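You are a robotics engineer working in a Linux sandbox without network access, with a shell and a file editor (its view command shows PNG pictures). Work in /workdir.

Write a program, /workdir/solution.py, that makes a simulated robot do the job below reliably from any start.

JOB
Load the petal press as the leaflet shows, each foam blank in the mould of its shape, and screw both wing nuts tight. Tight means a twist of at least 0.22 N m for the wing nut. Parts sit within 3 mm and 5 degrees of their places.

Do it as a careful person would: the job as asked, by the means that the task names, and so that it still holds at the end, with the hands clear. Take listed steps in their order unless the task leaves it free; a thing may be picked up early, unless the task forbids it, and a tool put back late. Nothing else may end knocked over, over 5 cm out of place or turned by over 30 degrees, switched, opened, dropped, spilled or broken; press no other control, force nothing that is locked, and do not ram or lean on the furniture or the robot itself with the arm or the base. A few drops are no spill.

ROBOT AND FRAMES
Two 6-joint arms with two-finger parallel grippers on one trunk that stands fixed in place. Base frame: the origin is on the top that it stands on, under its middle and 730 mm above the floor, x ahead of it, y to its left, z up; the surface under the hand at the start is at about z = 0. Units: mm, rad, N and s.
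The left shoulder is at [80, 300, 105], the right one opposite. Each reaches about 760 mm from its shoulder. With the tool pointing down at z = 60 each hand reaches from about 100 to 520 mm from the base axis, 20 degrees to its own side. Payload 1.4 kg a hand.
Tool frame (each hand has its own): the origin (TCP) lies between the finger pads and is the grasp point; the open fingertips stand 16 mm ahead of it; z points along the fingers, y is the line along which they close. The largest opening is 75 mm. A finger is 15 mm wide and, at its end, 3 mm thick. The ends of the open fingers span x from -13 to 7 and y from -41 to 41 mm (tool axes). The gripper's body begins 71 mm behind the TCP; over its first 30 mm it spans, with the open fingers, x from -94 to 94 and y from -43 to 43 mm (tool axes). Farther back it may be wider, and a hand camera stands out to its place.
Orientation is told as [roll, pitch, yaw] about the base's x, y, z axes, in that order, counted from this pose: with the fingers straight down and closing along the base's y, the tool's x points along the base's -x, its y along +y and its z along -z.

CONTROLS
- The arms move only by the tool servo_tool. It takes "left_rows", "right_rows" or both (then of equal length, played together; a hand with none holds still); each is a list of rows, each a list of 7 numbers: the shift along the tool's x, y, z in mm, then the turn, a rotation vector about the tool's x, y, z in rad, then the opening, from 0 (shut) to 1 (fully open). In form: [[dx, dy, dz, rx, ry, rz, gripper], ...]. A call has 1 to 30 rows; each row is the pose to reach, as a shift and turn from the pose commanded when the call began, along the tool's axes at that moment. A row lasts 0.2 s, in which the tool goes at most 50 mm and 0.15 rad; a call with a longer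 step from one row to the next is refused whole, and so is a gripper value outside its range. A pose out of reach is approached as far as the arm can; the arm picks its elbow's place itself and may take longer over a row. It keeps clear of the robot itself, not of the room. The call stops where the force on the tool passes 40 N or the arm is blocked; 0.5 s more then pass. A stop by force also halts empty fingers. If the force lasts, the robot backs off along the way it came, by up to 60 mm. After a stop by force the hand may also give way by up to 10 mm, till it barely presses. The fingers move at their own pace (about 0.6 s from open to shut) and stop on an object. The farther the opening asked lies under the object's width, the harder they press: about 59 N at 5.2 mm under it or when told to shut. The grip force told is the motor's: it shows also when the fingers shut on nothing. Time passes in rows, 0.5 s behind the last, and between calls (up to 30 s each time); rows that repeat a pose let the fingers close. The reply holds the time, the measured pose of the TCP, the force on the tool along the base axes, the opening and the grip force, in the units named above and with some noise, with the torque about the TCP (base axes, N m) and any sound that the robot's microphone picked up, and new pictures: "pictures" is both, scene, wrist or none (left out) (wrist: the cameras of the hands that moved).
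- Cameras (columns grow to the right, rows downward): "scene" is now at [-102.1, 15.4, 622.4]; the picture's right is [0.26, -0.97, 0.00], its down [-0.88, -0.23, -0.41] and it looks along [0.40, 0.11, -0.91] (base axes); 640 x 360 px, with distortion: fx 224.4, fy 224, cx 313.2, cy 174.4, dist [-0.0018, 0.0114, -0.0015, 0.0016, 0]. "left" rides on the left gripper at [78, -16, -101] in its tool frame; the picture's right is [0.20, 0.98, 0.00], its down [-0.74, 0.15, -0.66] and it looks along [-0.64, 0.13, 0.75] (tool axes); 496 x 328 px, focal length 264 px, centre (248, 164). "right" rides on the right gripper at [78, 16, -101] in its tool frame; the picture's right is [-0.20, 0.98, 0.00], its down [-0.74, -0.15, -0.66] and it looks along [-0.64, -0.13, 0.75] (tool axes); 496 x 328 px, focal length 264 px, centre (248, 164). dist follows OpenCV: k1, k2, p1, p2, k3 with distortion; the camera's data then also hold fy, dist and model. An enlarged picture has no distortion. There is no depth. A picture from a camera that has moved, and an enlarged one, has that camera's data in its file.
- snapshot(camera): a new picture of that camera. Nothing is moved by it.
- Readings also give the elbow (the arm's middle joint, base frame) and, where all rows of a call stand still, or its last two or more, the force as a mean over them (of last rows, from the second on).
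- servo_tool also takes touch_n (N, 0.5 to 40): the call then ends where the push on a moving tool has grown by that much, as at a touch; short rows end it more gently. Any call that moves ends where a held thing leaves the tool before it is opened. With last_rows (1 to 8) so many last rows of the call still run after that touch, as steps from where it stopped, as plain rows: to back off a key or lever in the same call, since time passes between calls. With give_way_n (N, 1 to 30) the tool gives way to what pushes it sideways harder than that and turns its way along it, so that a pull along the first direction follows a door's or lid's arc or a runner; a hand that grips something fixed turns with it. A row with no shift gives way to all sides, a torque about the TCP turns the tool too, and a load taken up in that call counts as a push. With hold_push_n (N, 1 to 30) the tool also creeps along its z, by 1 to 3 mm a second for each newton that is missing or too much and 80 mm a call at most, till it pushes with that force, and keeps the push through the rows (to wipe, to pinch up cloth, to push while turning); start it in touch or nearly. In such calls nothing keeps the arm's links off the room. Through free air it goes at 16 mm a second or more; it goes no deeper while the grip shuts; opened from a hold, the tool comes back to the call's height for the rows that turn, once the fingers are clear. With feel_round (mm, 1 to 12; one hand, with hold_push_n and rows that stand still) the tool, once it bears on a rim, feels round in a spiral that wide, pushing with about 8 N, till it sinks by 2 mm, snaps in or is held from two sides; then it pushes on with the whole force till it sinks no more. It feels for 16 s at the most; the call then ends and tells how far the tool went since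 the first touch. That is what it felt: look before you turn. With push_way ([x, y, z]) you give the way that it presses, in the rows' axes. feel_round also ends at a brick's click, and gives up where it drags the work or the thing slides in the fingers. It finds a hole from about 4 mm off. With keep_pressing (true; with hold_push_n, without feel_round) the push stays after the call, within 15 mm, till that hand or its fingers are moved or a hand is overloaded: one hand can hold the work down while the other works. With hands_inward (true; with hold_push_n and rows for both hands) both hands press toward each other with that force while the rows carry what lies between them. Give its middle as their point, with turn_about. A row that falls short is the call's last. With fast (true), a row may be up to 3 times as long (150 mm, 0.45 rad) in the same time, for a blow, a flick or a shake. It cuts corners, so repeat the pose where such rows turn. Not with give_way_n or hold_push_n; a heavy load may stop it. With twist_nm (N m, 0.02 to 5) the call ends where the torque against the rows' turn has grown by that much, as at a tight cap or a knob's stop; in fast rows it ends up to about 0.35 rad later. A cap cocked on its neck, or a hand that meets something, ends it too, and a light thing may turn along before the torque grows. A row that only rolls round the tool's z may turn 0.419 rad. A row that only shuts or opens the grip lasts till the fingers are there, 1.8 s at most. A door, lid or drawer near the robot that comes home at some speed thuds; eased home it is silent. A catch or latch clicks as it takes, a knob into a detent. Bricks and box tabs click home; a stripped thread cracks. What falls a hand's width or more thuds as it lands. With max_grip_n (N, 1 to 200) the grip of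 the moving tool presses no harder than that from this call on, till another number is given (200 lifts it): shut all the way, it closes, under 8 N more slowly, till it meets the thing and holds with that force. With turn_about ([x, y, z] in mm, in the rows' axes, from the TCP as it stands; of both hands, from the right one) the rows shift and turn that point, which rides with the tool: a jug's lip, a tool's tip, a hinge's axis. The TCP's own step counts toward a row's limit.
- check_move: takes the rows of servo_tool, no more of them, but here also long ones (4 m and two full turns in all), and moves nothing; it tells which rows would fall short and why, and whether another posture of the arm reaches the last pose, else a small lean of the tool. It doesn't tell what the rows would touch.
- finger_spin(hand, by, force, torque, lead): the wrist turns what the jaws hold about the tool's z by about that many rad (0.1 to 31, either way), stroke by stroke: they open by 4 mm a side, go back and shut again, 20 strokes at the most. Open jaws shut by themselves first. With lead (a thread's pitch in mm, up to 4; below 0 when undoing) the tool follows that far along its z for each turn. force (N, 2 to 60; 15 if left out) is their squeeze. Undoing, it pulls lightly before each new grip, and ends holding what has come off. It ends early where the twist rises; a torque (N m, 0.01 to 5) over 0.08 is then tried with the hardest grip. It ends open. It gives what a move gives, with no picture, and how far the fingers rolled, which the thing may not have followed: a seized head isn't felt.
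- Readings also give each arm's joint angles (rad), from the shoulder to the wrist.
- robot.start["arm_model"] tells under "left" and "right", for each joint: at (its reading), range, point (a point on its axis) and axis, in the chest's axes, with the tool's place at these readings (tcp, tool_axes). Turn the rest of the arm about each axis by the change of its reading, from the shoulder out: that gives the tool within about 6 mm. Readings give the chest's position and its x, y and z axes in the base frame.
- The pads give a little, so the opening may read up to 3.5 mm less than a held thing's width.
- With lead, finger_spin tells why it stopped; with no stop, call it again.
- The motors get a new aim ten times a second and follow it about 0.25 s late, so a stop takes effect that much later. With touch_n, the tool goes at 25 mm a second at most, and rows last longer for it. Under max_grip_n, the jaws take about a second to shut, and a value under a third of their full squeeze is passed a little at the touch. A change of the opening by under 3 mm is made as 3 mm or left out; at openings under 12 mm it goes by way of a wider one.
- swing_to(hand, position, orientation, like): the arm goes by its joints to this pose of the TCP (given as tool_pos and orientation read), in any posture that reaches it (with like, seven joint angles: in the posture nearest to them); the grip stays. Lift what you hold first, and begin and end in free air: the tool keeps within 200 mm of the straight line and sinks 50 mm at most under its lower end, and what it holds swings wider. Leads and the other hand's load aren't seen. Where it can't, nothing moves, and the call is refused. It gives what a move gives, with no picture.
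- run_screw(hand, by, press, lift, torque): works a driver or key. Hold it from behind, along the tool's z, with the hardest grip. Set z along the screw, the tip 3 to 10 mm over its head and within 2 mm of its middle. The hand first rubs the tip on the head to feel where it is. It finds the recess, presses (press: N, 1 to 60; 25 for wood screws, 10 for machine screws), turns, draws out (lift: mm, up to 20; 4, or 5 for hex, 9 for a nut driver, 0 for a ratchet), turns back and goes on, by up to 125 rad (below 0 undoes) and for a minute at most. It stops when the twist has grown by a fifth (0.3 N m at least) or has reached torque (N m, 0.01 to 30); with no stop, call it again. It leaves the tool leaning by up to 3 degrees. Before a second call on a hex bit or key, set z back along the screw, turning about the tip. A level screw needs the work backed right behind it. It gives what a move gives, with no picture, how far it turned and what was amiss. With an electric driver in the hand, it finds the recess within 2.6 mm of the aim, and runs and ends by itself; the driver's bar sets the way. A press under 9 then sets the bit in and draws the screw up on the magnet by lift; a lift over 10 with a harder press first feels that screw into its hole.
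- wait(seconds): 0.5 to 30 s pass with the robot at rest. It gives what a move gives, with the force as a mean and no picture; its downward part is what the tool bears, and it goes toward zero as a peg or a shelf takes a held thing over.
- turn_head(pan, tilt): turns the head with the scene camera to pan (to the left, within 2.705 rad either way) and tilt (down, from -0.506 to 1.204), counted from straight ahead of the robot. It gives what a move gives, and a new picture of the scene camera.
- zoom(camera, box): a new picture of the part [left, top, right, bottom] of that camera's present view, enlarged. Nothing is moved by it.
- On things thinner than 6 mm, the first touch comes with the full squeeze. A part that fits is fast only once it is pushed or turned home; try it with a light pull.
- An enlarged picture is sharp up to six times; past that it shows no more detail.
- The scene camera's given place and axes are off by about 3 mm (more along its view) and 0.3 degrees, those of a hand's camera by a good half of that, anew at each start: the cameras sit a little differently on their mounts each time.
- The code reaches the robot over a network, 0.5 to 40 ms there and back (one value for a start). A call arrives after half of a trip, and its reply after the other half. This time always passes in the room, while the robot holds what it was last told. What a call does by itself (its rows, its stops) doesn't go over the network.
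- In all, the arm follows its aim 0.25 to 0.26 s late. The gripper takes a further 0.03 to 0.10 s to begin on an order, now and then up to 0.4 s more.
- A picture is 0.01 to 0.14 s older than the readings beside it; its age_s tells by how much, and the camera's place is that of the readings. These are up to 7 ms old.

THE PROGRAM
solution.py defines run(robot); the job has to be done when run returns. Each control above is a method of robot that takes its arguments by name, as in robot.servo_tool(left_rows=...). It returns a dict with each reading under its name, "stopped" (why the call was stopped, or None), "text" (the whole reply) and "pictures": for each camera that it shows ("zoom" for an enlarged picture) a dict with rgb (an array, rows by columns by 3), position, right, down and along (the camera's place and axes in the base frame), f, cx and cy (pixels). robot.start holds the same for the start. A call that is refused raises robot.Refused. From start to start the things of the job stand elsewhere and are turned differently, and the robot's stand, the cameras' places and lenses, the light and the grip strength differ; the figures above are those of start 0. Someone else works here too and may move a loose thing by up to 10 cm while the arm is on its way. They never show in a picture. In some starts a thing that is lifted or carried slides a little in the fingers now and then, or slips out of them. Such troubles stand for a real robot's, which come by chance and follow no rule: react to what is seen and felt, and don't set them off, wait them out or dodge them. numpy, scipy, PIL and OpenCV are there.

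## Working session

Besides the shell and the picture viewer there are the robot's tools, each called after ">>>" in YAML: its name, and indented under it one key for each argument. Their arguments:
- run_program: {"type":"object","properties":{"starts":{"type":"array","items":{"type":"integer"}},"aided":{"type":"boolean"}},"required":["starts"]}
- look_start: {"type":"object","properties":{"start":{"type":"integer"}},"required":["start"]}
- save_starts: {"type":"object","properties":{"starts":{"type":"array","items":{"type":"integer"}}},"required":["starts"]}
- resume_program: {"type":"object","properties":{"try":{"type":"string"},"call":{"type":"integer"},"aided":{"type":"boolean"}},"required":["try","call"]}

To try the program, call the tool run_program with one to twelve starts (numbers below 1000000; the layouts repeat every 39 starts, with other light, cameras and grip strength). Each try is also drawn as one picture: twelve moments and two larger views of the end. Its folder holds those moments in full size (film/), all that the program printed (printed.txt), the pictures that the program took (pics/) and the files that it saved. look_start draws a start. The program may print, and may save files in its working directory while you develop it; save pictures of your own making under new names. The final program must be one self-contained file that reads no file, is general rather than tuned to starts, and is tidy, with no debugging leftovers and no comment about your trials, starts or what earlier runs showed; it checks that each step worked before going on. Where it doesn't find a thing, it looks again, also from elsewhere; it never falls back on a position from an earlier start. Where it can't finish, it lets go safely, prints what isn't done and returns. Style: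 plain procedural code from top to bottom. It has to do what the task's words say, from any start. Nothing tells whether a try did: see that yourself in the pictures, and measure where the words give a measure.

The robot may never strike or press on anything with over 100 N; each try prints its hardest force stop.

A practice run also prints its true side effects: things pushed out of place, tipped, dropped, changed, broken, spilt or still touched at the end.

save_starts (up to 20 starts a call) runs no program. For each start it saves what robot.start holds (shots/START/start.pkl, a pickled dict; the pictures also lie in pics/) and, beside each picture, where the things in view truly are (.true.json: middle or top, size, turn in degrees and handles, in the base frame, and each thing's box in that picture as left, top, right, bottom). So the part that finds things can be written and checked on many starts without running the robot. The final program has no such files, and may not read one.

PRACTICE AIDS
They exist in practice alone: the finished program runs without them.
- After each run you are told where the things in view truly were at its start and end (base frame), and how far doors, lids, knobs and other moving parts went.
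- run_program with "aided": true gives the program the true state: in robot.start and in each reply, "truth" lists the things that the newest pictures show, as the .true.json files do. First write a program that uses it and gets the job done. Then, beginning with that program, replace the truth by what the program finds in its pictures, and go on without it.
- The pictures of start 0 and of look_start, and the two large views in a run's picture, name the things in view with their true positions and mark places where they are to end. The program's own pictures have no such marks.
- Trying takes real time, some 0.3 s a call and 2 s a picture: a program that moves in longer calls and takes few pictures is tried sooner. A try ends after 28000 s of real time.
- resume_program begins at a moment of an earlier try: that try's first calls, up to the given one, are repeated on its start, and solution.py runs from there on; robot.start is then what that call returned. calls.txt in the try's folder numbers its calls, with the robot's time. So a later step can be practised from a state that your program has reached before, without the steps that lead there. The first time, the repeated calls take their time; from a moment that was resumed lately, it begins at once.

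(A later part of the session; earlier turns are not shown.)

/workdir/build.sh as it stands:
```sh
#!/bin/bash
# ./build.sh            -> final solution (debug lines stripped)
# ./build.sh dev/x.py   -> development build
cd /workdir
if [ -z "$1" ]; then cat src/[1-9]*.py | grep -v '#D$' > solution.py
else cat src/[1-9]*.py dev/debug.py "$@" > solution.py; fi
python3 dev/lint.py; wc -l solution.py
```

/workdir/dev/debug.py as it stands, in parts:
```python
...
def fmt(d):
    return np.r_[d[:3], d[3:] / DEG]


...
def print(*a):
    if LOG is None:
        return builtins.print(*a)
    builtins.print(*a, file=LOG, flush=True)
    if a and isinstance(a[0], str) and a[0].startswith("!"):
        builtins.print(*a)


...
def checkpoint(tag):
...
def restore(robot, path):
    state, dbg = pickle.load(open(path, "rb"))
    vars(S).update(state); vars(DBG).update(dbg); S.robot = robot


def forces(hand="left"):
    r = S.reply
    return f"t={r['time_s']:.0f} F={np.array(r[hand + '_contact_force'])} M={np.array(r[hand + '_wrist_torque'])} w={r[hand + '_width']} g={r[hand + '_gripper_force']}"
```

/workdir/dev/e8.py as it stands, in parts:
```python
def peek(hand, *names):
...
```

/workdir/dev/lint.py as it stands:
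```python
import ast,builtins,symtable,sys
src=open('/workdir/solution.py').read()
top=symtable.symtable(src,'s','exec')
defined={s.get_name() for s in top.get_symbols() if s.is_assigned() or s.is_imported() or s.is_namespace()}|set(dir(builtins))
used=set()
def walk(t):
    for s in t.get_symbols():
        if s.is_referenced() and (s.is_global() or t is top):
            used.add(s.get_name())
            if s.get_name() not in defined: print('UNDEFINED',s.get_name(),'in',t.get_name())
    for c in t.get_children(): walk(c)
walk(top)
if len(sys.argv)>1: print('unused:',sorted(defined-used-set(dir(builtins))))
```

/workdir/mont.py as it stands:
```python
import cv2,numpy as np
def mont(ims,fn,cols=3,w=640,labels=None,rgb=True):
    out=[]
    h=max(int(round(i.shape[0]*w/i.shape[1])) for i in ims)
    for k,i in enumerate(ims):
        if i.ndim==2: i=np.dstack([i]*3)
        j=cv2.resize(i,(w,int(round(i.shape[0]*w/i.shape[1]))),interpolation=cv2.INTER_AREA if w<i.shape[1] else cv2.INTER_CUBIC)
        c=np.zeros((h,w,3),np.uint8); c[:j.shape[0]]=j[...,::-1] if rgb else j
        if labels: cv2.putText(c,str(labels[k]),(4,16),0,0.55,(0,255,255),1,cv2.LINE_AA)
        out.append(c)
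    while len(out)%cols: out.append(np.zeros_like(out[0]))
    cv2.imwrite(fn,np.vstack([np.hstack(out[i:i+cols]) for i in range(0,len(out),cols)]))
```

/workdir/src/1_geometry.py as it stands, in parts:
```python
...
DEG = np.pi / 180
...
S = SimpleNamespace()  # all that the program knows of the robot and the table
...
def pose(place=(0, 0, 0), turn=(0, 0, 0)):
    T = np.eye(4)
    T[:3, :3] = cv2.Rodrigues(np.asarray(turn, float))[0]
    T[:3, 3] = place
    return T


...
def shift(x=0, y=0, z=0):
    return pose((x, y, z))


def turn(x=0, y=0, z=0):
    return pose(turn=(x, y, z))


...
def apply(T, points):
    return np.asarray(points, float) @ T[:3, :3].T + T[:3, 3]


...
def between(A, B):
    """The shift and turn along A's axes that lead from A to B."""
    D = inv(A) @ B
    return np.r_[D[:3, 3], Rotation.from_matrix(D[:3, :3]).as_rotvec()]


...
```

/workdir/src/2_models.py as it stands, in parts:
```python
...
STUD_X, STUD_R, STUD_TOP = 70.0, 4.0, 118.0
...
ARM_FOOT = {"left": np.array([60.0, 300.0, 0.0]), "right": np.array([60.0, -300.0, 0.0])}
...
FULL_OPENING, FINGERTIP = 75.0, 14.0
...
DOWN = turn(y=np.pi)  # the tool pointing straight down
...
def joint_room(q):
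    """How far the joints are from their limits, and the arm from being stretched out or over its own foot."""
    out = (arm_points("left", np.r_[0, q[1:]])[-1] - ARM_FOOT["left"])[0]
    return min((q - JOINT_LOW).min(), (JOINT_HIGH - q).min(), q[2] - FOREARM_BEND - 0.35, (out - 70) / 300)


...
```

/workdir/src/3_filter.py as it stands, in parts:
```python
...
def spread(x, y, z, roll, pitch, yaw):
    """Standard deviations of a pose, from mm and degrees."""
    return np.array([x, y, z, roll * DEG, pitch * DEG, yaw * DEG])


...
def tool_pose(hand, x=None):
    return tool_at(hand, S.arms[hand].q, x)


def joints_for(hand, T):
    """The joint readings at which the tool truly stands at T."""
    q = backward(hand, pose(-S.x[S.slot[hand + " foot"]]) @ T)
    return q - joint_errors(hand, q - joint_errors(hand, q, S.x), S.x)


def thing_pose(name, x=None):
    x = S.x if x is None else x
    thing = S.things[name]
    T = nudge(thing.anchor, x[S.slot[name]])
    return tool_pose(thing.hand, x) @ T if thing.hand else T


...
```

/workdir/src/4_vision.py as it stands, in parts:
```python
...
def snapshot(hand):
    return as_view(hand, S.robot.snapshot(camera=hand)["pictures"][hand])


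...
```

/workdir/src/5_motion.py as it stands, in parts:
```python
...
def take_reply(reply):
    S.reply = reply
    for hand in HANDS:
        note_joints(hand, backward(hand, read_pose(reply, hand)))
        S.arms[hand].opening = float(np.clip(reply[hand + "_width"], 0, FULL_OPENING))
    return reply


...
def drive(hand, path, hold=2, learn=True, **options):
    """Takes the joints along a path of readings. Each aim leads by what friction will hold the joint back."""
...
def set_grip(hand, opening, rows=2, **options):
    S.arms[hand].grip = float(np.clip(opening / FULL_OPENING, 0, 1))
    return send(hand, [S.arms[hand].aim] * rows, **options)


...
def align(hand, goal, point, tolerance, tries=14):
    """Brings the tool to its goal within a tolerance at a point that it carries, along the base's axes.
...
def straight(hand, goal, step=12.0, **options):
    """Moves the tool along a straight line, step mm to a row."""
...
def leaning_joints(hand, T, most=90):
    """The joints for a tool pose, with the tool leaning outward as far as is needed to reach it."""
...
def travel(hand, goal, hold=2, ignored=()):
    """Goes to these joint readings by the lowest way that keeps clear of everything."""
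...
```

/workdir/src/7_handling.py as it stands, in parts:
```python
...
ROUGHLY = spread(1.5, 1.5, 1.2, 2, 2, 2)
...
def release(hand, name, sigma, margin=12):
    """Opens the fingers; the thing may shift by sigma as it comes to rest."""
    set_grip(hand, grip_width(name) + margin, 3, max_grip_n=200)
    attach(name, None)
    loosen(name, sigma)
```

View /workdir/pics/a.png

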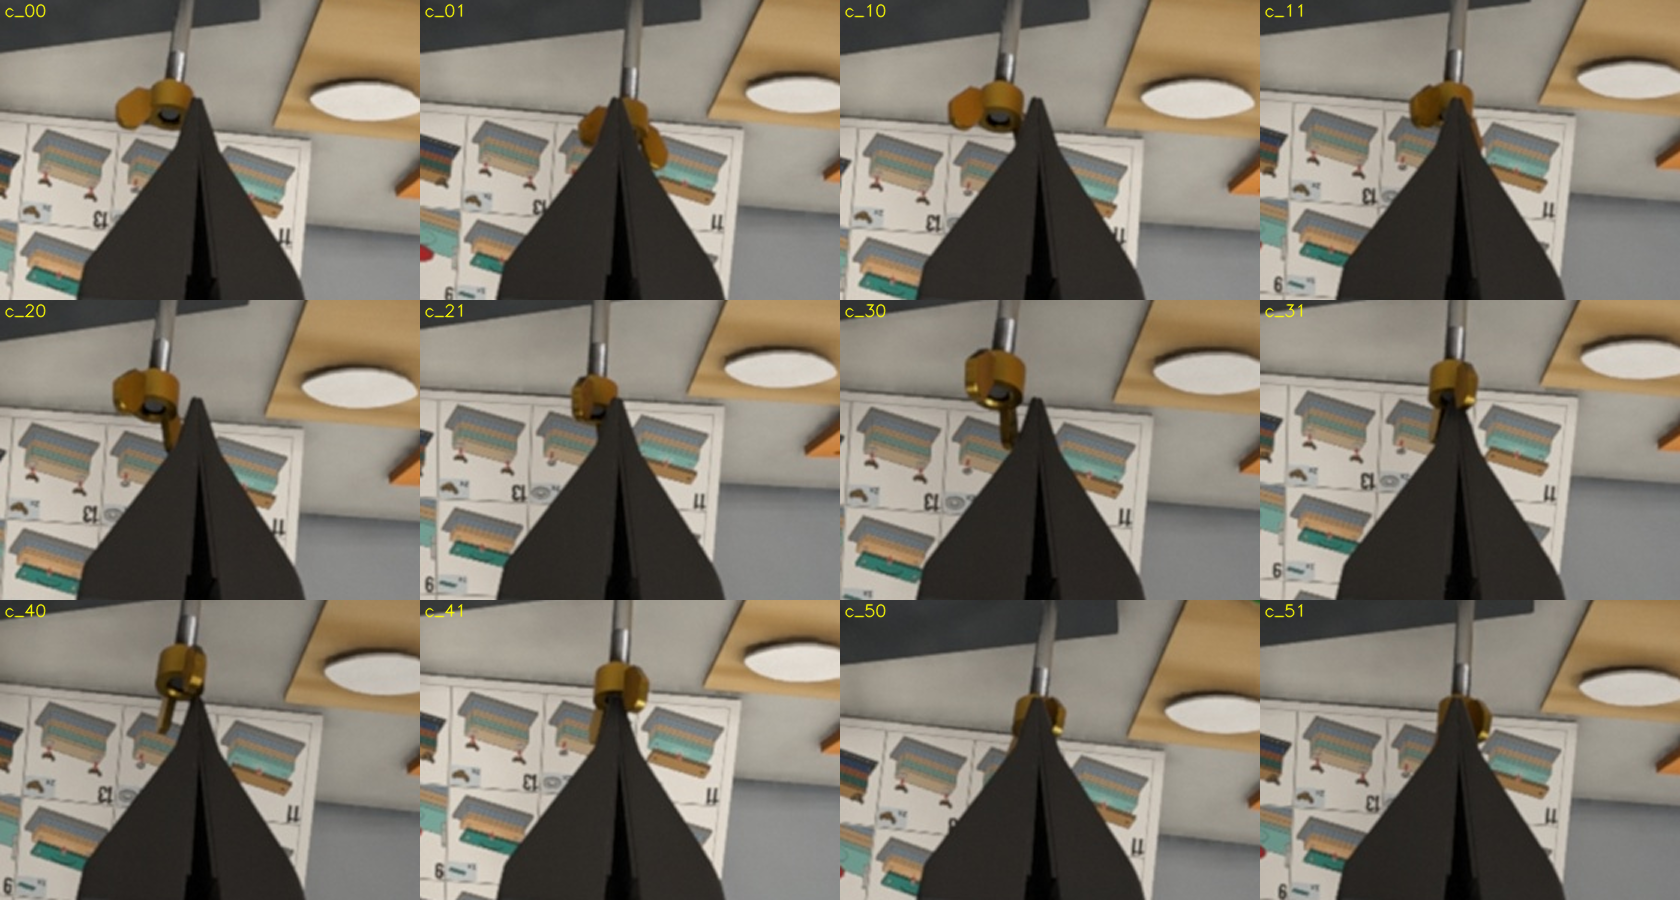

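```bash
cd /workdir && cat > dev/e12.py <<'EOF'


def nut_truth(hand="left", tag=None):
    r = S.robot.snapshot(camera=hand)
    if tag: cv2.imwrite(f"c_{tag}.jpg", r["pictures"][hand]["rgb"][..., ::-1])
    for t in r.get("truth") or []:
        if t["name"] in ("press base",) or t["name"] == "wing nut" and t["centre"][2] > 40:
            print("   TRUTH", {k: v for k, v in t.items() if k not in ("box", "size")})


def run(robot):
    restore(robot, "/workdir/runs/024_start7/felt.pkl")
    hand, name = "left", "nut 1"
    release(hand, name, spread(0.5, 0.5, 1, 1, 1, 2))
    straight(hand, shift(z=35) @ tool_pose(hand), 12)
    peek(hand, "base", name)
    N = thing_pose(name) @ shift(z=1.5)
    best = None
    for a in (90, -90):
        T = N @ turn(z=a * DEG) @ shift(z=4) @ turn(x=np.pi) @ shift(z=-FINGERTIP)
        q = joints_for(hand, T); print(a, q / DEG, joint_room(q) / DEG)
        if best is None or joint_room(q) > best[0]: best = joint_room(q), T
    T = best[1]
    set_grip(hand, 30)
    travel(hand, leaning_joints(hand, shift(z=25) @ T))
    straight(hand, T, 6)
    align(hand, T, (0, 0, 8), ROUGHLY, 5)
    nut_truth(tag="0")
    checkpoint("over")
    for k in range(3):
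        r = take_reply(robot.finger_spin(hand=hand, by=3.0, force=15, lead=1.25))
        print(r["text"][:900])
        print(S.arms[hand].q / DEG)
        nut_truth(tag=f"s{k}")
EOF
./build.sh dev/e8.py dev/e12.py
```

```text
1283 solution.py
```

>>> resume_program:
  try: "024_start7"
  call: 90
  aided: true

```text
start 7: the program ran to its end; ended at 234 s after 16 calls; force stops 0; side effects: press nut0 is still touched; picture: runs/026_start7/film.png
truly, at the start (base frame, mm): press base middle [400.0, 187.0, 59.0], turned 106.0 degrees; petal mould middle [362.0, 647.0, 12.0], turned -120.0 degrees; leaf blank middle [375.0, 385.0, 16.0], turned -90.0 degrees; mould cover middle [491.0, -184.0, 12.0], turned -79.0 degrees; petal mould middle [539.0, 504.0, 12.0], turned -178.0 degrees; lily blank middle [480.0, 385.0, 16.0], turned -90.0 degrees; mould cover middle [370.0, -142.0, 12.0], turned 83.0 degrees; petal mould middle [208.0, 518.0, 12.0], turned 59.0 degrees; tulip blank middle [270.0, 385.0, 16.0], turned -90.0 degrees; mould cover middle [232.0, -146.0, 12.0], turned 33.0 degrees; clamp bar middle [440.0, 5.0, 13.0], turned 0.0 degrees; washer middle [315.0, 35.0, 15.0], turned 90.0 degrees; washer middle [315.0, -27.0, 15.0], turned 90.0 degrees; wing nut middle [160.0, 34.0, 9.0], turned -135.0 degrees; wing nut middle [232.0, -44.0, 15.0], turned -36.0 degrees; parts board middle [375.0, 485.0, 7.0], turned -90.0 degrees
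truly, at the end (base frame, mm): press base middle [400.0, 187.0, 59.0], turned 106.0 degrees; leaf blank middle [375.0, 385.0, 16.0], turned -90.0 degrees; mould cover middle [491.0, -184.0, 12.0], turned -79.0 degrees; petal mould middle [539.0, 504.0, 12.0], turned -178.0 degrees; lily blank middle [480.0, 385.0, 16.0], turned -90.0 degrees; mould cover middle [370.0, -142.0, 12.0], turned 83.0 degrees; petal mould middle [208.0, 518.0, 12.0], turned 59.0 degrees; tulip blank middle [270.0, 385.0, 16.0], turned -90.0 degrees; mould cover middle [232.0, -146.0, 12.0], turned 33.0 degrees; clamp bar middle [440.0, 5.0, 13.0], turned 0.0 degrees; washer middle [315.0, 35.0, 15.0], turned 90.0 degrees; washer middle [315.0, -27.0, 15.0], turned 90.0 degrees; wing nut middle [381.0, 254.0, 120.0], turned 58.0 degrees; wing nut middle [232.0, -44.0, 15.0], turned -36.0 degrees; parts board middle [375.0, 485.0, 7.0], turned -90.0 degrees; leaflet middle [648.0, 159.0, 133.0], turned -89.0 degrees
```

```bash
cd /workdir && cat runs/026_start7/log.txt | cut -c1-600; python3 -c "
import cv2,glob
from mont import mont
fs=sorted(glob.glob('runs/026_start7/c_*.jpg'))[:12]
mont([cv2.imread(f)[40:260,100:400] for f in fs],'pics/a.png',cols=4,w=420,labels=[f[-8:-4] for f in fs],rgb=False)
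"
```

```text
   fit#45 left base: q=0.86 n=80 chi=0.5 d=[ 0.13 -0.19  0.18 -0.07  0.07 -0.  ]
   fit#46 left nut 1: q=0.81 n=140 chi=0.4 d=[-0.06 -0.07  0.51  0.31 -0.12  0.51]
   TRUTH press base [400.0, 187.0, 59.0] 106.0 0 [0.0, 118.0]
   TRUTH wing nut [381.0, 254.0, 120.0] 119.0 0 [109.0, 131.0]
   EST nut on base [ 70.33  -0.67 107.26] axis [-0.52  0.34 57.29] yaw -61 tool z 166.9 t=129 F=[-5.5  1.3 -3.5] M=[-0.02 -0.04 -0.01] w=51.4 g=0.0
90 [  -1.77    9.96   93.67   80.74    1.44 -122.47] -4.49975225081662
-90 [-13.55  21.99  78.29  84.16   1.46  45.75] 3.8418970330656674
   travel left h=0 margin=3 ends 23 11
   align 3 [ 0.43 -0.19  1.08 -0.28 -0.45 -0.15]
   TRUTH {'name': 'press base', 'centre': [400.0, 187.0, 59.0], 'yaw': 106.0, 'tilt': 0, 'foot_top_z': [0.0, 118.0]}
   TRUTH {'name': 'wing nut', 'centre': [381.0, 254.0, 120.0], 'yaw': 119.0, 'tilt': 0, 'foot_top_z': [109.0, 131.0]}
CHECKPOINT over time 139.3
time_s: 169.7
left_tool_pos: [378.3, 259.5, 120.3]
left_orientation: [-0.082, -0.021, -2.279]
left_contact_force: [5.1, -0.6, 1.7]
left_wrist_torque: [-0.08, -0.06, 0.09]
left_width: 15.9
left_gripper_force: 14.5
left_joint angles: [0.258, 0.178, 0.0, 1.649, 1.396, 1.588, -2.021]
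left_elbow: [124.0, 282.9, 365.0]
right_tool_pos: [321.0, -304.6, 437.3]
right_orientation: [-0.307, -1.55, 0.292]
right_contact_force: [-0.4, 1.0, -0.8]
right_wrist_torque: [0.05, 0.06, 0.02]
right_width: 75.0
right_gripper_force: 0.0
right_joint angles: [-0.016, -0.716, 0.0, 1.721, 0.585, 1.573, -0.007]
right_elbow: [-93.0, -298.0, 304.1]
chest position: [0.1, 0.1, 104.9]
chest axes: [[1.0, 0.0, 0.0], [0.0, 1.0, 0.0], [0.0, 0.0, 1.0]]
head pan, tilt: [0.152, 1.051]
fingers rolled: 1.169
strokes: 4
stopped: the arm has no room for the strokes
[-14.85  10.16  94.53  80.07   0.96 115.74]
   TRUTH {'name': 'press base', 'centre': [400.0, 187.0, 59.0], 'yaw': 106.0, 'tilt': 0, 'foot_top_z': [0.0, 118.0]}
   TRUTH {'name': 'wing nut', 'centre': [381.0, 254.0, 120.0], 'yaw': 58.0, 'tilt': 0, 'foot_top_z': [109.0, 131.0]}
time_s: 209.1
left_tool_pos: [378.3, 258.9, 108.3]
left_orientation: [-0.106, -0.027, -2.311]
left_contact_force: [2.8, 0.0, 0.6]
left_wrist_torque: [-0.02, 0.02, -0.01]
left_width: 16.1
left_gripper_force: 14.4
left_joint angles: [0.265, 0.197, 0.0, 1.676, 1.375, 1.597, -2.046]
left_elbow: [128.8, 281.1, 364.1]
right_tool_pos: [321.0, -304.5, 437.7]
right_orientation: [-0.37, -1.552, 0.353]
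right_contact_force: [0.0, -0.1, 0.9]
right_wrist_torque: [0.0, 0.08, 0.03]
right_width: 75.0
right_gripper_force: 0.0
right_joint angles: [-0.016, -0.716, 0.0, 1.721, 0.583, 1.573, -0.007]
right_elbow: [-93.0, -298.0, 304.1]
chest position: [0.1, 0.1, 104.9]
chest axes: [[1.0, 0.0, 0.0], [0.0, 1.0, 0.0], [0.0, 0.0, 1.0]]
head pan, tilt: [0.152, 1.051]
fingers rolled: 0.052
strokes: 3
stopped: the arm has no room for the strokes
[-15.09  11.25  96.02  78.83   1.42 117.33]
   TRUTH {'name': 'press base', 'centre': [400.0, 187.0, 59.0], 'yaw': 106.0, 'tilt': 0, 'foot_top_z': [0.0, 118.0]}
   TRUTH {'name': 'wing nut', 'centre': [381.0, 254.0, 120.0], 'yaw': 58.0, 'tilt': 0, 'foot_top_z': [109.0, 131.0]}
time_s: 234.0
left_tool_pos: [376.0, 257.3, 101.3]
left_orientation: [-0.121, -0.028, -2.32]
left_contact_force: [5.0, -0.7, 2.1]
left_wrist_torque: [-0.01, 0.07, 0.02]
left_width: 14.4
left_gripper_force: 12.1
left_joint angles: [0.272, 0.204, 0.0, 1.696, 1.361, 1.6, -2.046]
left_elbow: [131.1, 280.2, 364.2]
right_tool_pos: [321.0, -304.5, 437.9]
right_orientation: [-0.409, -1.552, 0.391]
right_contact_force: [0.1, 0.1, 0.5]
right_wrist_torque: [0.06, 0.01, 0.0]
right_width: 75.0
right_gripper_force: 0.0
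right_joint angles: [-0.016, -0.716, 0.0, 1.721, 0.583, 1.573, -0.007]
right_elbow: [-93.0, -298.0, 304.1]
chest position: [0.1, 0.1, 104.9]
chest axes: [[1.0, 0.0, 0.0], [0.0, 1.0, 0.0], [0.0, 0.0, 1.0]]
head pan, tilt: [0.152, 1.051]
fingers rolled: 0.052
strokes: 3
stopped: the arm has no room for the strokes
[-15.66  11.62  97.26  78.02   1.75 117.26]
   TRUTH {'name': 'press base', 'centre': [400.0, 187.0, 59.0], 'yaw': 106.0, 'tilt': 0, 'foot_top_z': [0.0, 118.0]}
   TRUTH {'name': 'wing nut', 'centre': [381.0, 254.0, 120.0], 'yaw': 58.0, 'tilt': 0, 'foot_top_z': [109.0, 131.0]}
```

View /workdir/pics/a.png

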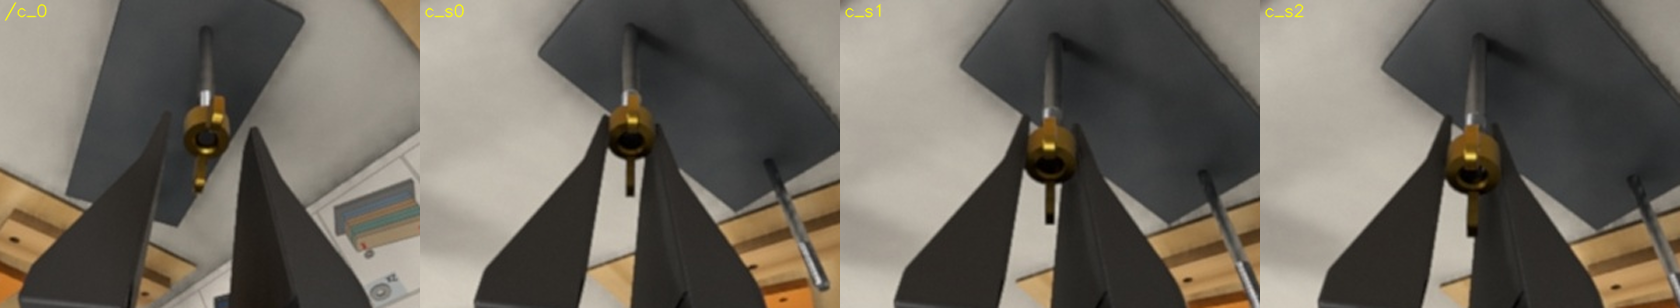

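```bash
cd /workdir && cat > dev/e13.py <<'EOF'


def nut_truth(hand="left", tag=None):
    r = S.robot.snapshot(camera=hand)
    if tag: cv2.imwrite(f"c_{tag}.jpg", r["pictures"][hand]["rgb"][..., ::-1])
    for t in r.get("truth") or []:
        if t["name"] in ("press base",) or t["name"] == "wing nut" and t["centre"][2] > 40:
            print("   TRUTH", t["name"], t["centre"], t["yaw"], t["tilt"], t["foot_top_z"])


def fork_pose(hand, centre, lean, roll):
    outward = np.arctan2(*(centre - ARM_FOOT[hand])[1::-1])
    return pose(centre, (0, 0, outward)) @ turn(y=-lean) @ DOWN @ turn(z=roll) @ shift(4, 0, 6 - FINGERTIP)


def run(robot):
    restore(robot, "/workdir/runs/024_start7/felt.pkl")
    hand, name = "left", "nut 1"
    release(hand, name, spread(0.5, 0.5, 1, 1, 1, 2))
    straight(hand, shift(z=35) @ tool_pose(hand), 12)
    peek(hand, "base", name)
    set_grip(hand, 23)
    lean = 15 * DEG
    centre = apply(thing_pose("base"), (STUD_X, 0, 109 + 13))
    wings = thing_pose(name)[:3, 1]
    rolls = np.arange(-105, 76) * DEG
    first = max(rolls, key=lambda a: abs(fork_pose(hand, centre, lean, a)[:3, 0] @ wings))
    for k in range(18):
        up = centre + (0, 0, 22)
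        if k == 0:
            travel(hand, joints_for(hand, fork_pose(hand, up, lean, first)))
        else:
            drive(hand, [joints_for(hand, fork_pose(hand, up, lean, a)) for a in np.linspace(105 * DEG, first, 30)], learn=False)
        straight(hand, fork_pose(hand, centre, lean, first), 8, learn=False)
        print(k, "down", fmt(between(fork_pose(hand, centre, lean, first), tool_pose(hand))), forces())
        if k < 2: nut_truth(tag=f"{k}a")
        n = int(np.ceil((105 * DEG - first) / 0.13))
        done = True
        for part in np.array_split(np.linspace(first, 105 * DEG, n + 1)[1:], 3):
            done = drive(hand, [joints_for(hand, fork_pose(hand, centre, lean, a)) for a in part], hold=0, learn=False, twist_nm=0.35)
            print("     miss", fmt(between(fork_pose(hand, centre, lean, part[-1]), tool_pose(hand))), forces())
            if not done: break
        nut_truth(tag=f"{k}b" if k < 2 or not done else None)
        if not done:
            break
        straight(hand, fork_pose(hand, up, lean, 100 * DEG), 12, learn=False, hold=0)
        first = -105 * DEG
        centre = centre - (0, 0, 0.625)
    checkpoint("forked")
EOF
./build.sh dev/e8.py dev/e13.py
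```

```text
1298 solution.py
```

>>> resume_program:
  try: "024_start7"
  call: 90
  aided: true

```text
start 7: the program ran to its end; ended at 351 s after 109 calls; force stops 0; side effects: none; picture: runs/027_start7/film.png
truly, at the start (base frame, mm): press base middle [400.0, 187.0, 59.0], turned 106.0 degrees; petal mould middle [362.0, 647.0, 12.0], turned -120.0 degrees; leaf blank middle [375.0, 385.0, 16.0], turned -90.0 degrees; mould cover middle [491.0, -184.0, 12.0], turned -79.0 degrees; petal mould middle [539.0, 504.0, 12.0], turned -178.0 degrees; lily blank middle [480.0, 385.0, 16.0], turned -90.0 degrees; mould cover middle [370.0, -142.0, 12.0], turned 83.0 degrees; petal mould middle [208.0, 518.0, 12.0], turned 59.0 degrees; tulip blank middle [270.0, 385.0, 16.0], turned -90.0 degrees; mould cover middle [232.0, -146.0, 12.0], turned 33.0 degrees; clamp bar middle [440.0, 5.0, 13.0], turned 0.0 degrees; washer middle [315.0, 35.0, 15.0], turned 90.0 degrees; washer middle [315.0, -27.0, 15.0], turned 90.0 degrees; wing nut middle [160.0, 34.0, 9.0], turned -135.0 degrees; wing nut middle [232.0, -44.0, 15.0], turned -36.0 degrees; parts board middle [375.0, 485.0, 7.0], turned -90.0 degrees
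truly, at the end (base frame, mm): press base middle [400.0, 187.0, 59.0], turned 106.0 degrees; petal mould middle [362.0, 647.0, 12.0], turned -120.0 degrees; leaf blank middle [375.0, 385.0, 16.0], turned -90.0 degrees; mould cover middle [491.0, -184.0, 12.0], turned -79.0 degrees; petal mould middle [539.0, 504.0, 12.0], turned -178.0 degrees; lily blank middle [480.0, 385.0, 16.0], turned -90.0 degrees; mould cover middle [370.0, -142.0, 12.0], turned 83.0 degrees; tulip blank middle [270.0, 385.0, 16.0], turned -90.0 degrees; mould cover middle [232.0, -146.0, 12.0], turned 33.0 degrees; clamp bar middle [440.0, 5.0, 13.0], turned 0.0 degrees; washer middle [315.0, 35.0, 15.0], turned 90.0 degrees; washer middle [315.0, -27.0, 15.0], turned 90.0 degrees; wing nut middle [381.0, 254.0, 113.0], turned 119.0 degrees; wing nut middle [232.0, -44.0, 15.0], turned -36.0 degrees; parts board middle [375.0, 485.0, 7.0], turned -90.0 degrees; leaflet middle [648.0, 159.0, 133.0], turned -89.0 degrees
```

```bash
cd /workdir && cat runs/027_start7/log.txt | cut -c1-170 | grep -v "press base" | head -90
```

```text
   fit#45 left base: q=0.88 n=79 chi=0.3 d=[ 0.14  0.03  0.04 -0.03  0.06 -0.  ]
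   fit#46 left nut 1: q=0.81 n=140 chi=0.3 d=[-0.09  0.03  0.42  0.21 -0.14  0.62]
   TRUTH wing nut [381.0, 254.0, 120.0] 119.0 0 [109.0, 131.0]
   EST nut on base [ 70.29  -0.72 107.17] axis [-0.62  0.3  57.29] yaw -61 tool z 167.0 t=129 F=[-5.4  1.3 -3.5] M=[-0.02 -0.04 -0.02] w=51.4 g=0.0
   travel left h=0 margin=3 ends 23 7
0 down [ 0.78  0.21  0.31 -0.08  0.08 -0.08] t=136 F=[3.4 0.2 1.9] M=[0.03 0.05 0.08] w=22.5 g=0.0
   TRUTH wing nut [381.0, 254.0, 120.0] 119.0 0 [109.0, 131.0]
     miss [-0.05 -1.39 -0.49  0.04 -0.09 -2.11] t=137 F=[4.2 0.1 2.3] M=[-0.05  0.04  0.02] w=22.5 g=0.2
     miss [ 1.73 -1.65 -1.71 -0.31 -0.02 -2.2 ] t=138 F=[ 3.9 -0.9  1.9] M=[-0.09  0.09  0.05] w=22.5 g=0.3
     miss [ 2.05 -1.96 -2.   -0.39  0.3  -2.78] t=139 F=[ 2.5 -1.3  1.6] M=[-0.11 -0.04  0.03] w=22.8 g=1.4
   TRUTH wing nut [381.0, 254.0, 120.0] 106.0 0 [109.0, 131.0]
1 down [ 0.59  1.56  1.59 -0.06 -0.04  0.16] t=149 F=[-0.4  0.   1.6] M=[ 0.01  0.03 -0.02] w=22.5 g=0.1
   TRUTH wing nut [381.0, 254.0, 120.0] 97.0 0 [109.0, 131.0]
     miss [-3.09  0.45 -0.94 -0.01 -0.14 -2.69] t=152 F=[-4.4  0.2 -2.1] M=[ 0.01 -0.03  0.08] w=22.8 g=1.5
     miss [-3.01  1.44 -2.22 -0.8  -1.04 -2.43] t=154 F=[ 3.6 -0.6  2.7] M=[-0.07 -0.05  0.09] w=22.9 g=2.1
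     miss [-2.17  0.27 -4.14 -1.02 -0.31 -2.33] t=156 F=[ 2.4 -1.2  3.2] M=[-0.11 -0.01  0.06] w=22.8 g=1.3
   TRUTH wing nut [381.0, 254.0, 119.0] -73.0 0 [109.0, 130.0]
2 down [ 1.66  0.37  2.15 -0.    0.08  0.28] t=167 F=[ 1.6 -1.4  3.1] M=[0.02 0.07 0.07] w=22.5 g=0.1
     miss [-2.57 -0.   -1.09  0.14 -0.27 -2.79] t=169 F=[-4.2  2.1 -3. ] M=[-0.02  0.04  0.04] w=22.6 g=0.4
     miss [-2.52  0.91 -1.37 -0.67 -0.65 -2.44] t=172 F=[ 5.1 -0.4  3.3] M=[-0.08  0.02  0.08] w=22.9 g=1.6
     miss [-1.22  0.25 -2.63 -0.91 -0.22 -2.19] t=174 F=[ 3.2 -0.8  3.5] M=[-0.05  0.02  0.09] w=22.8 g=1.5
   TRUTH wing nut [381.0, 254.0, 119.0] 105.0 0 [108.0, 130.0]
3 down [-0.03  0.01  1.66 -0.27 -0.09  0.04] t=184 F=[ 0.1 -0.8  2.1] M=[ 0.04  0.08 -0.03] w=22.5 g=0.0
     miss [-3.02  0.75  0.55 -0.05 -0.33 -2.89] t=187 F=[-3.2  0.  -3.2] M=[0.   0.06 0.06] w=22.6 g=1.0
     miss [-2.36  1.25 -1.09 -0.62 -0.76 -2.45] t=189 F=[ 4.5 -0.1  3.1] M=[-0.05  0.03  0.08] w=22.9 g=1.8
     miss [-1.32  0.43 -3.66 -0.99 -0.19 -0.79] t=192 F=[ 2.7 -1.4  2.7] M=[-0.11 -0.04  0.06] w=22.6 g=1.2
   TRUTH wing nut [381.0, 254.0, 118.0] -76.0 0 [107.0, 129.0]
4 down [ 2.    0.41  1.53 -0.13  0.01  0.44] t=202 F=[ 0.2 -1.6  2.4] M=[0.05 0.04 0.06] w=22.5 g=0.1
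     miss [-2.46 -0.45 -1.05  0.08 -0.49 -2.76] t=204 F=[-3.9  1.4 -1.7] M=[-0.03  0.08  0.09] w=22.6 g=0.6
     miss [-2.1   1.12 -1.24 -0.61 -0.9  -2.3 ] t=207 F=[ 4.  -1.2  3.3] M=[-0.01 -0.04  0.08] w=22.9 g=1.5
     miss [-1.58  0.45 -2.67 -0.72 -0.32 -2.62] t=209 F=[ 2.6 -1.8  3. ] M=[-0.13  0.    0.03] w=22.8 g=1.2
   TRUTH wing nut [381.0, 254.0, 117.0] 106.0 0 [107.0, 128.0]
5 down [-0.43  0.38  1.27 -0.21 -0.   -0.03] t=219 F=[ 0.2 -1.4  2.9] M=[0.05 0.05 0.02] w=22.5 g=0.0
     miss [-2.54  0.08 -0.05  0.27 -0.22 -2.74] t=222 F=[-3.8  0.2 -2.3] M=[0.   0.06 0.06] w=22.6 g=0.9
     miss [-2.31  1.12 -1.45 -0.71 -0.6  -2.38] t=224 F=[ 4.  -0.9  2.1] M=[0.03 0.08 0.1 ] w=22.8 g=2.5
     miss [-1.11  0.3  -3.34 -0.85 -0.31 -1.39] t=227 F=[ 2.8 -0.4  1.8] M=[-0.12 -0.02  0.05] w=22.8 g=1.4
   TRUTH wing nut [381.0, 254.0, 117.0] -75.0 0 [106.0, 128.0]
6 down [-0.07  0.41  1.21 -0.11 -0.17  0.06] t=237 F=[ 1.8 -1.2  2.4] M=[ 0.03  0.08 -0.02] w=22.5 g=0.0
     miss [-2.39 -0.25  0.41 -0.1  -0.23 -2.62] t=240 F=[-5.1  0.8 -2.6] M=[-0.1  -0.04  0.04] w=22.6 g=0.9
     miss [-1.29  1.05 -0.42 -0.39 -0.61 -2.37] t=242 F=[ 4.8 -1.5  1.5] M=[-0.03  0.06  0.05] w=22.6 g=0.9
     miss [-1.24  0.27 -2.66 -0.77 -0.07 -2.45] t=244 F=[ 3.  -0.8  2.7] M=[-0.08  0.04  0.07] w=22.6 g=1.4
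   TRUTH wing nut [381.0, 254.0, 116.0] 105.0 0 [105.0, 127.0]
7 down [ 0.58  1.37  2.6  -0.21 -0.01 -0.15] t=254 F=[ 1.2 -0.5  2.1] M=[ 0.03  0.02 -0.02] w=22.5 g=0.1
     miss [-2.53  0.01 -0.13  0.03 -0.48 -2.71] t=257 F=[-3.6  0.7 -2.5] M=[-0.07  0.06  0.08] w=22.6 g=1.0
     miss [-1.63  1.04 -0.58 -0.65 -0.49 -2.3 ] t=260 F=[ 3.5 -1.   2.1] M=[-0.03  0.01  0.03] w=22.8 g=1.6
     miss [-1.26  0.22 -2.8  -0.77 -0.15 -2.59] t=262 F=[ 1.7 -0.9  3.1] M=[-0.13 -0.02  0.08] w=22.8 g=0.9
   TRUTH wing nut [381.0, 254.0, 116.0] -75.0 0 [105.0, 126.0]
8 down [ 0.93  0.59  1.82 -0.11 -0.07  0.15] t=272 F=[ 0.1 -0.7  2.6] M=[ 0.05  0.09 -0.03] w=22.5 g=0.1
     miss [-2.46 -0.19 -0.96  0.14 -0.38 -2.77] t=275 F=[-4.2  0.  -1.9] M=[-0.03  0.01  0.1 ] w=22.6 g=1.6
     miss [-2.56  0.9  -1.09 -0.84 -0.51 -2.14] t=277 F=[ 5.3 -1.3  3.2] M=[-0.01  0.04  0.09] w=22.8 g=1.8
     miss [-1.37  0.49 -2.44 -0.76 -0.05 -2.57] t=280 F=[3.4 0.  3. ] M=[-0.1  -0.01  0.07] w=22.8 g=1.2
   TRUTH wing nut [381.0, 254.0, 115.0] 105.0 0 [104.0, 126.0]
9 down [ 1.04  2.36  1.07 -0.28 -0.06  0.15] t=290 F=[ 0.3 -0.6  2.5] M=[0.   0.07 0.06] w=22.5 g=0.1
     miss [-2.07 -0.85 -0.98 -0.12 -0.13 -2.81] t=292 F=[-4.4  1.  -2.1] M=[-0.04  0.    0.07] w=22.6 g=0.8
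     miss [-2.03  0.96 -1.43 -0.72 -0.59 -2.43] t=295 F=[ 3.3 -1.1  2.4] M=[-0.02 -0.08  0.05] w=22.6 g=1.4
     miss [-1.48  0.47 -3.21 -0.72 -0.37 -2.63] t=297 F=[ 3.7 -0.6  3.3] M=[-0.12 -0.03  0.05] w=22.8 g=1.3
   TRUTH wing nut [381.0, 254.0, 114.0] -74.0 0 [104.0, 125.0]
10 down [ 1.18  1.18  1.69 -0.29 -0.14  0.34] t=307 F=[ 0.4 -1.8  2.5] M=[ 0.04  0.05 -0.04] w=22.5 g=0.0
     miss [-2.57 -0.16 -0.88 -0.03 -0.42 -2.77] t=310 F=[-4.3  1.1 -2.4] M=[-0.03 -0.03  0.08] w=22.6 g=0.4
     miss [-2.59  1.38 -1.69 -0.8  -0.55 -2.26] t=312 F=[ 5.1 -0.6  3.5] M=[-0.02  0.07  0.07] w=22.6 g=0.8
     miss [-1.98  0.72 -3.87 -0.89 -0.27 -2.61] t=315 F=[1.9 0.1 2.4] M=[-0.11  0.02  0.07] w=22.8 g=1.2
   TRUTH wing nut [381.0, 254.0, 114.0] 107.0 0 [103.0, 125.0]
11 down [-0.16  1.99  0.25 -0.23 -0.02 -0.15] t=325 F=[ 1.1 -1.   3. ] M=[ 0.05  0.05 -0.05] w=22.5 g=0.0
     miss [-2.78 -0.12 -0.83  0.13 -0.6  -2.75] t=327 F=[-3.7  1.1 -0.8] M=[-0.08  0.05  0.04] w=22.6 g=1.1
     miss [-2.67  1.27 -0.77 -0.77 -0.89 -2.3 ] t=330 F=[ 4.1 -1.7  3.2] M=[-0.01 -0.03  0.09] w=22.9 g=2.6
     miss [-1.34  0.35 -2.78 -0.78 -0.04 -2.28] t=332 F=[ 3.3 -0.3  2.5] M=[-0.1  -0.01  0.06] w=22.8 g=0.9
   TRUTH wing nut [381.0, 254.0, 113.0] -75.0 0 [102.0, 124.0]
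12 down [ 0.42  1.45  1.46 -0.16 -0.11 -0.07] t=342 F=[ 1.4 -0.7  2.4] M=[0.06 0.05 0.03] w=22.5 g=0.1
     miss [-2.84 -0.19 -1.1  -0.03 -0.54 -2.76] t=345 F=[-5.8  0.5 -2. ] M=[-0.04 -0.03  0.05] w=22.6 g=0.7
     miss [-2.46  1.11 -1.75 -0.76 -0.72 -2.28] t=348 F=[4.6 0.4 2.8] M=[-0.05  0.07  0.08] w=22.6 g=1.4
   STOPPED stopped in row 9 (left hand): the torque grew by the amount asked; the commanded pose is now the measured one
     miss [-2.62 -2.56 -8.72 -1.74 -0.61 -9.43] t=351 F=[-0.7  0.6  0.2] M=[0.02 0.06 0.  ] w=22.9 g=0.1
   TRUTH wing nut [381.0, 254.0, 113.0] 119.0 0 [102.0, 123.0]
CHECKPOINT forked time 351.4
```

```bash
cd /workdir && cat > dev/e14.py <<'EOF'


def run(robot):
    restore(robot, "/workdir/runs/027_start7/forked.pkl")
    hand, name = "left", "nut 1"
    T0 = tool_pose(hand)
    centre = apply(thing_pose("base"), (STUD_X, 0, 115))
    for a in list(range(1, 10)) + list(range(10, 60, 3)):
        goal = pose(centre) @ turn(z=-a * DEG) @ pose(-centre) @ T0
        ok = drive(hand, [joints_for(hand, goal)], hold=4, learn=False)
        print(a, ok, fmt(between(goal, tool_pose(hand))), forces(), [l for l in S.reply["text"].split("\n") if "sound" in l or "hear" in l or "mean" in l])
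        nut_truth()
        if not ok: break
    print(S.reply["text"])
EOF
./build.sh dev/e8.py dev/e13.py dev/e14.py
```

```text
1312 solution.py
```

>>> resume_program:
  try: "027_start7"
  call: 199
  aided: true

```text
start 7: the program ran to its end; ended at 391 s after 52 calls; force stops 0; side effects: press nut0 is still touched; picture: runs/028_start7/film.png
truly, at the start (base frame, mm): press base middle [400.0, 187.0, 59.0], turned 106.0 degrees; petal mould middle [362.0, 647.0, 12.0], turned -120.0 degrees; leaf blank middle [375.0, 385.0, 16.0], turned -90.0 degrees; mould cover middle [491.0, -184.0, 12.0], turned -79.0 degrees; petal mould middle [539.0, 504.0, 12.0], turned -178.0 degrees; lily blank middle [480.0, 385.0, 16.0], turned -90.0 degrees; mould cover middle [370.0, -142.0, 12.0], turned 83.0 degrees; petal mould middle [208.0, 518.0, 12.0], turned 59.0 degrees; tulip blank middle [270.0, 385.0, 16.0], turned -90.0 degrees; mould cover middle [232.0, -146.0, 12.0], turned 33.0 degrees; clamp bar middle [440.0, 5.0, 13.0], turned 0.0 degrees; washer middle [315.0, 35.0, 15.0], turned 90.0 degrees; washer middle [315.0, -27.0, 15.0], turned 90.0 degrees; wing nut middle [160.0, 34.0, 9.0], turned -135.0 degrees; wing nut middle [232.0, -44.0, 15.0], turned -36.0 degrees; parts board middle [375.0, 485.0, 7.0], turned -90.0 degrees
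truly, at the end (base frame, mm): press base middle [400.0, 187.0, 59.0], turned 106.0 degrees; petal mould middle [362.0, 647.0, 12.0], turned -120.0 degrees; leaf blank middle [375.0, 385.0, 16.0], turned -90.0 degrees; mould cover middle [491.0, -184.0, 12.0], turned -79.0 degrees; petal mould middle [539.0, 504.0, 12.0], turned -178.0 degrees; mould cover middle [370.0, -142.0, 12.0], turned 83.0 degrees; tulip blank middle [270.0, 385.0, 16.0], turned -90.0 degrees; mould cover middle [232.0, -146.0, 12.0], turned 33.0 degrees; clamp bar middle [440.0, 5.0, 13.0], turned 0.0 degrees; washer middle [315.0, 35.0, 15.0], turned 90.0 degrees; washer middle [315.0, -27.0, 15.0], turned 90.0 degrees; wing nut middle [381.0, 254.0, 113.0], turned 119.0 degrees; wing nut middle [232.0, -44.0, 15.0], turned -36.0 degrees; parts board middle [375.0, 485.0, 7.0], turned -90.0 degrees; leaflet middle [648.0, 159.0, 133.0], turned -89.0 degrees; parts board middle [375.0, -95.0, 7.0], turned -90.0 degrees
```

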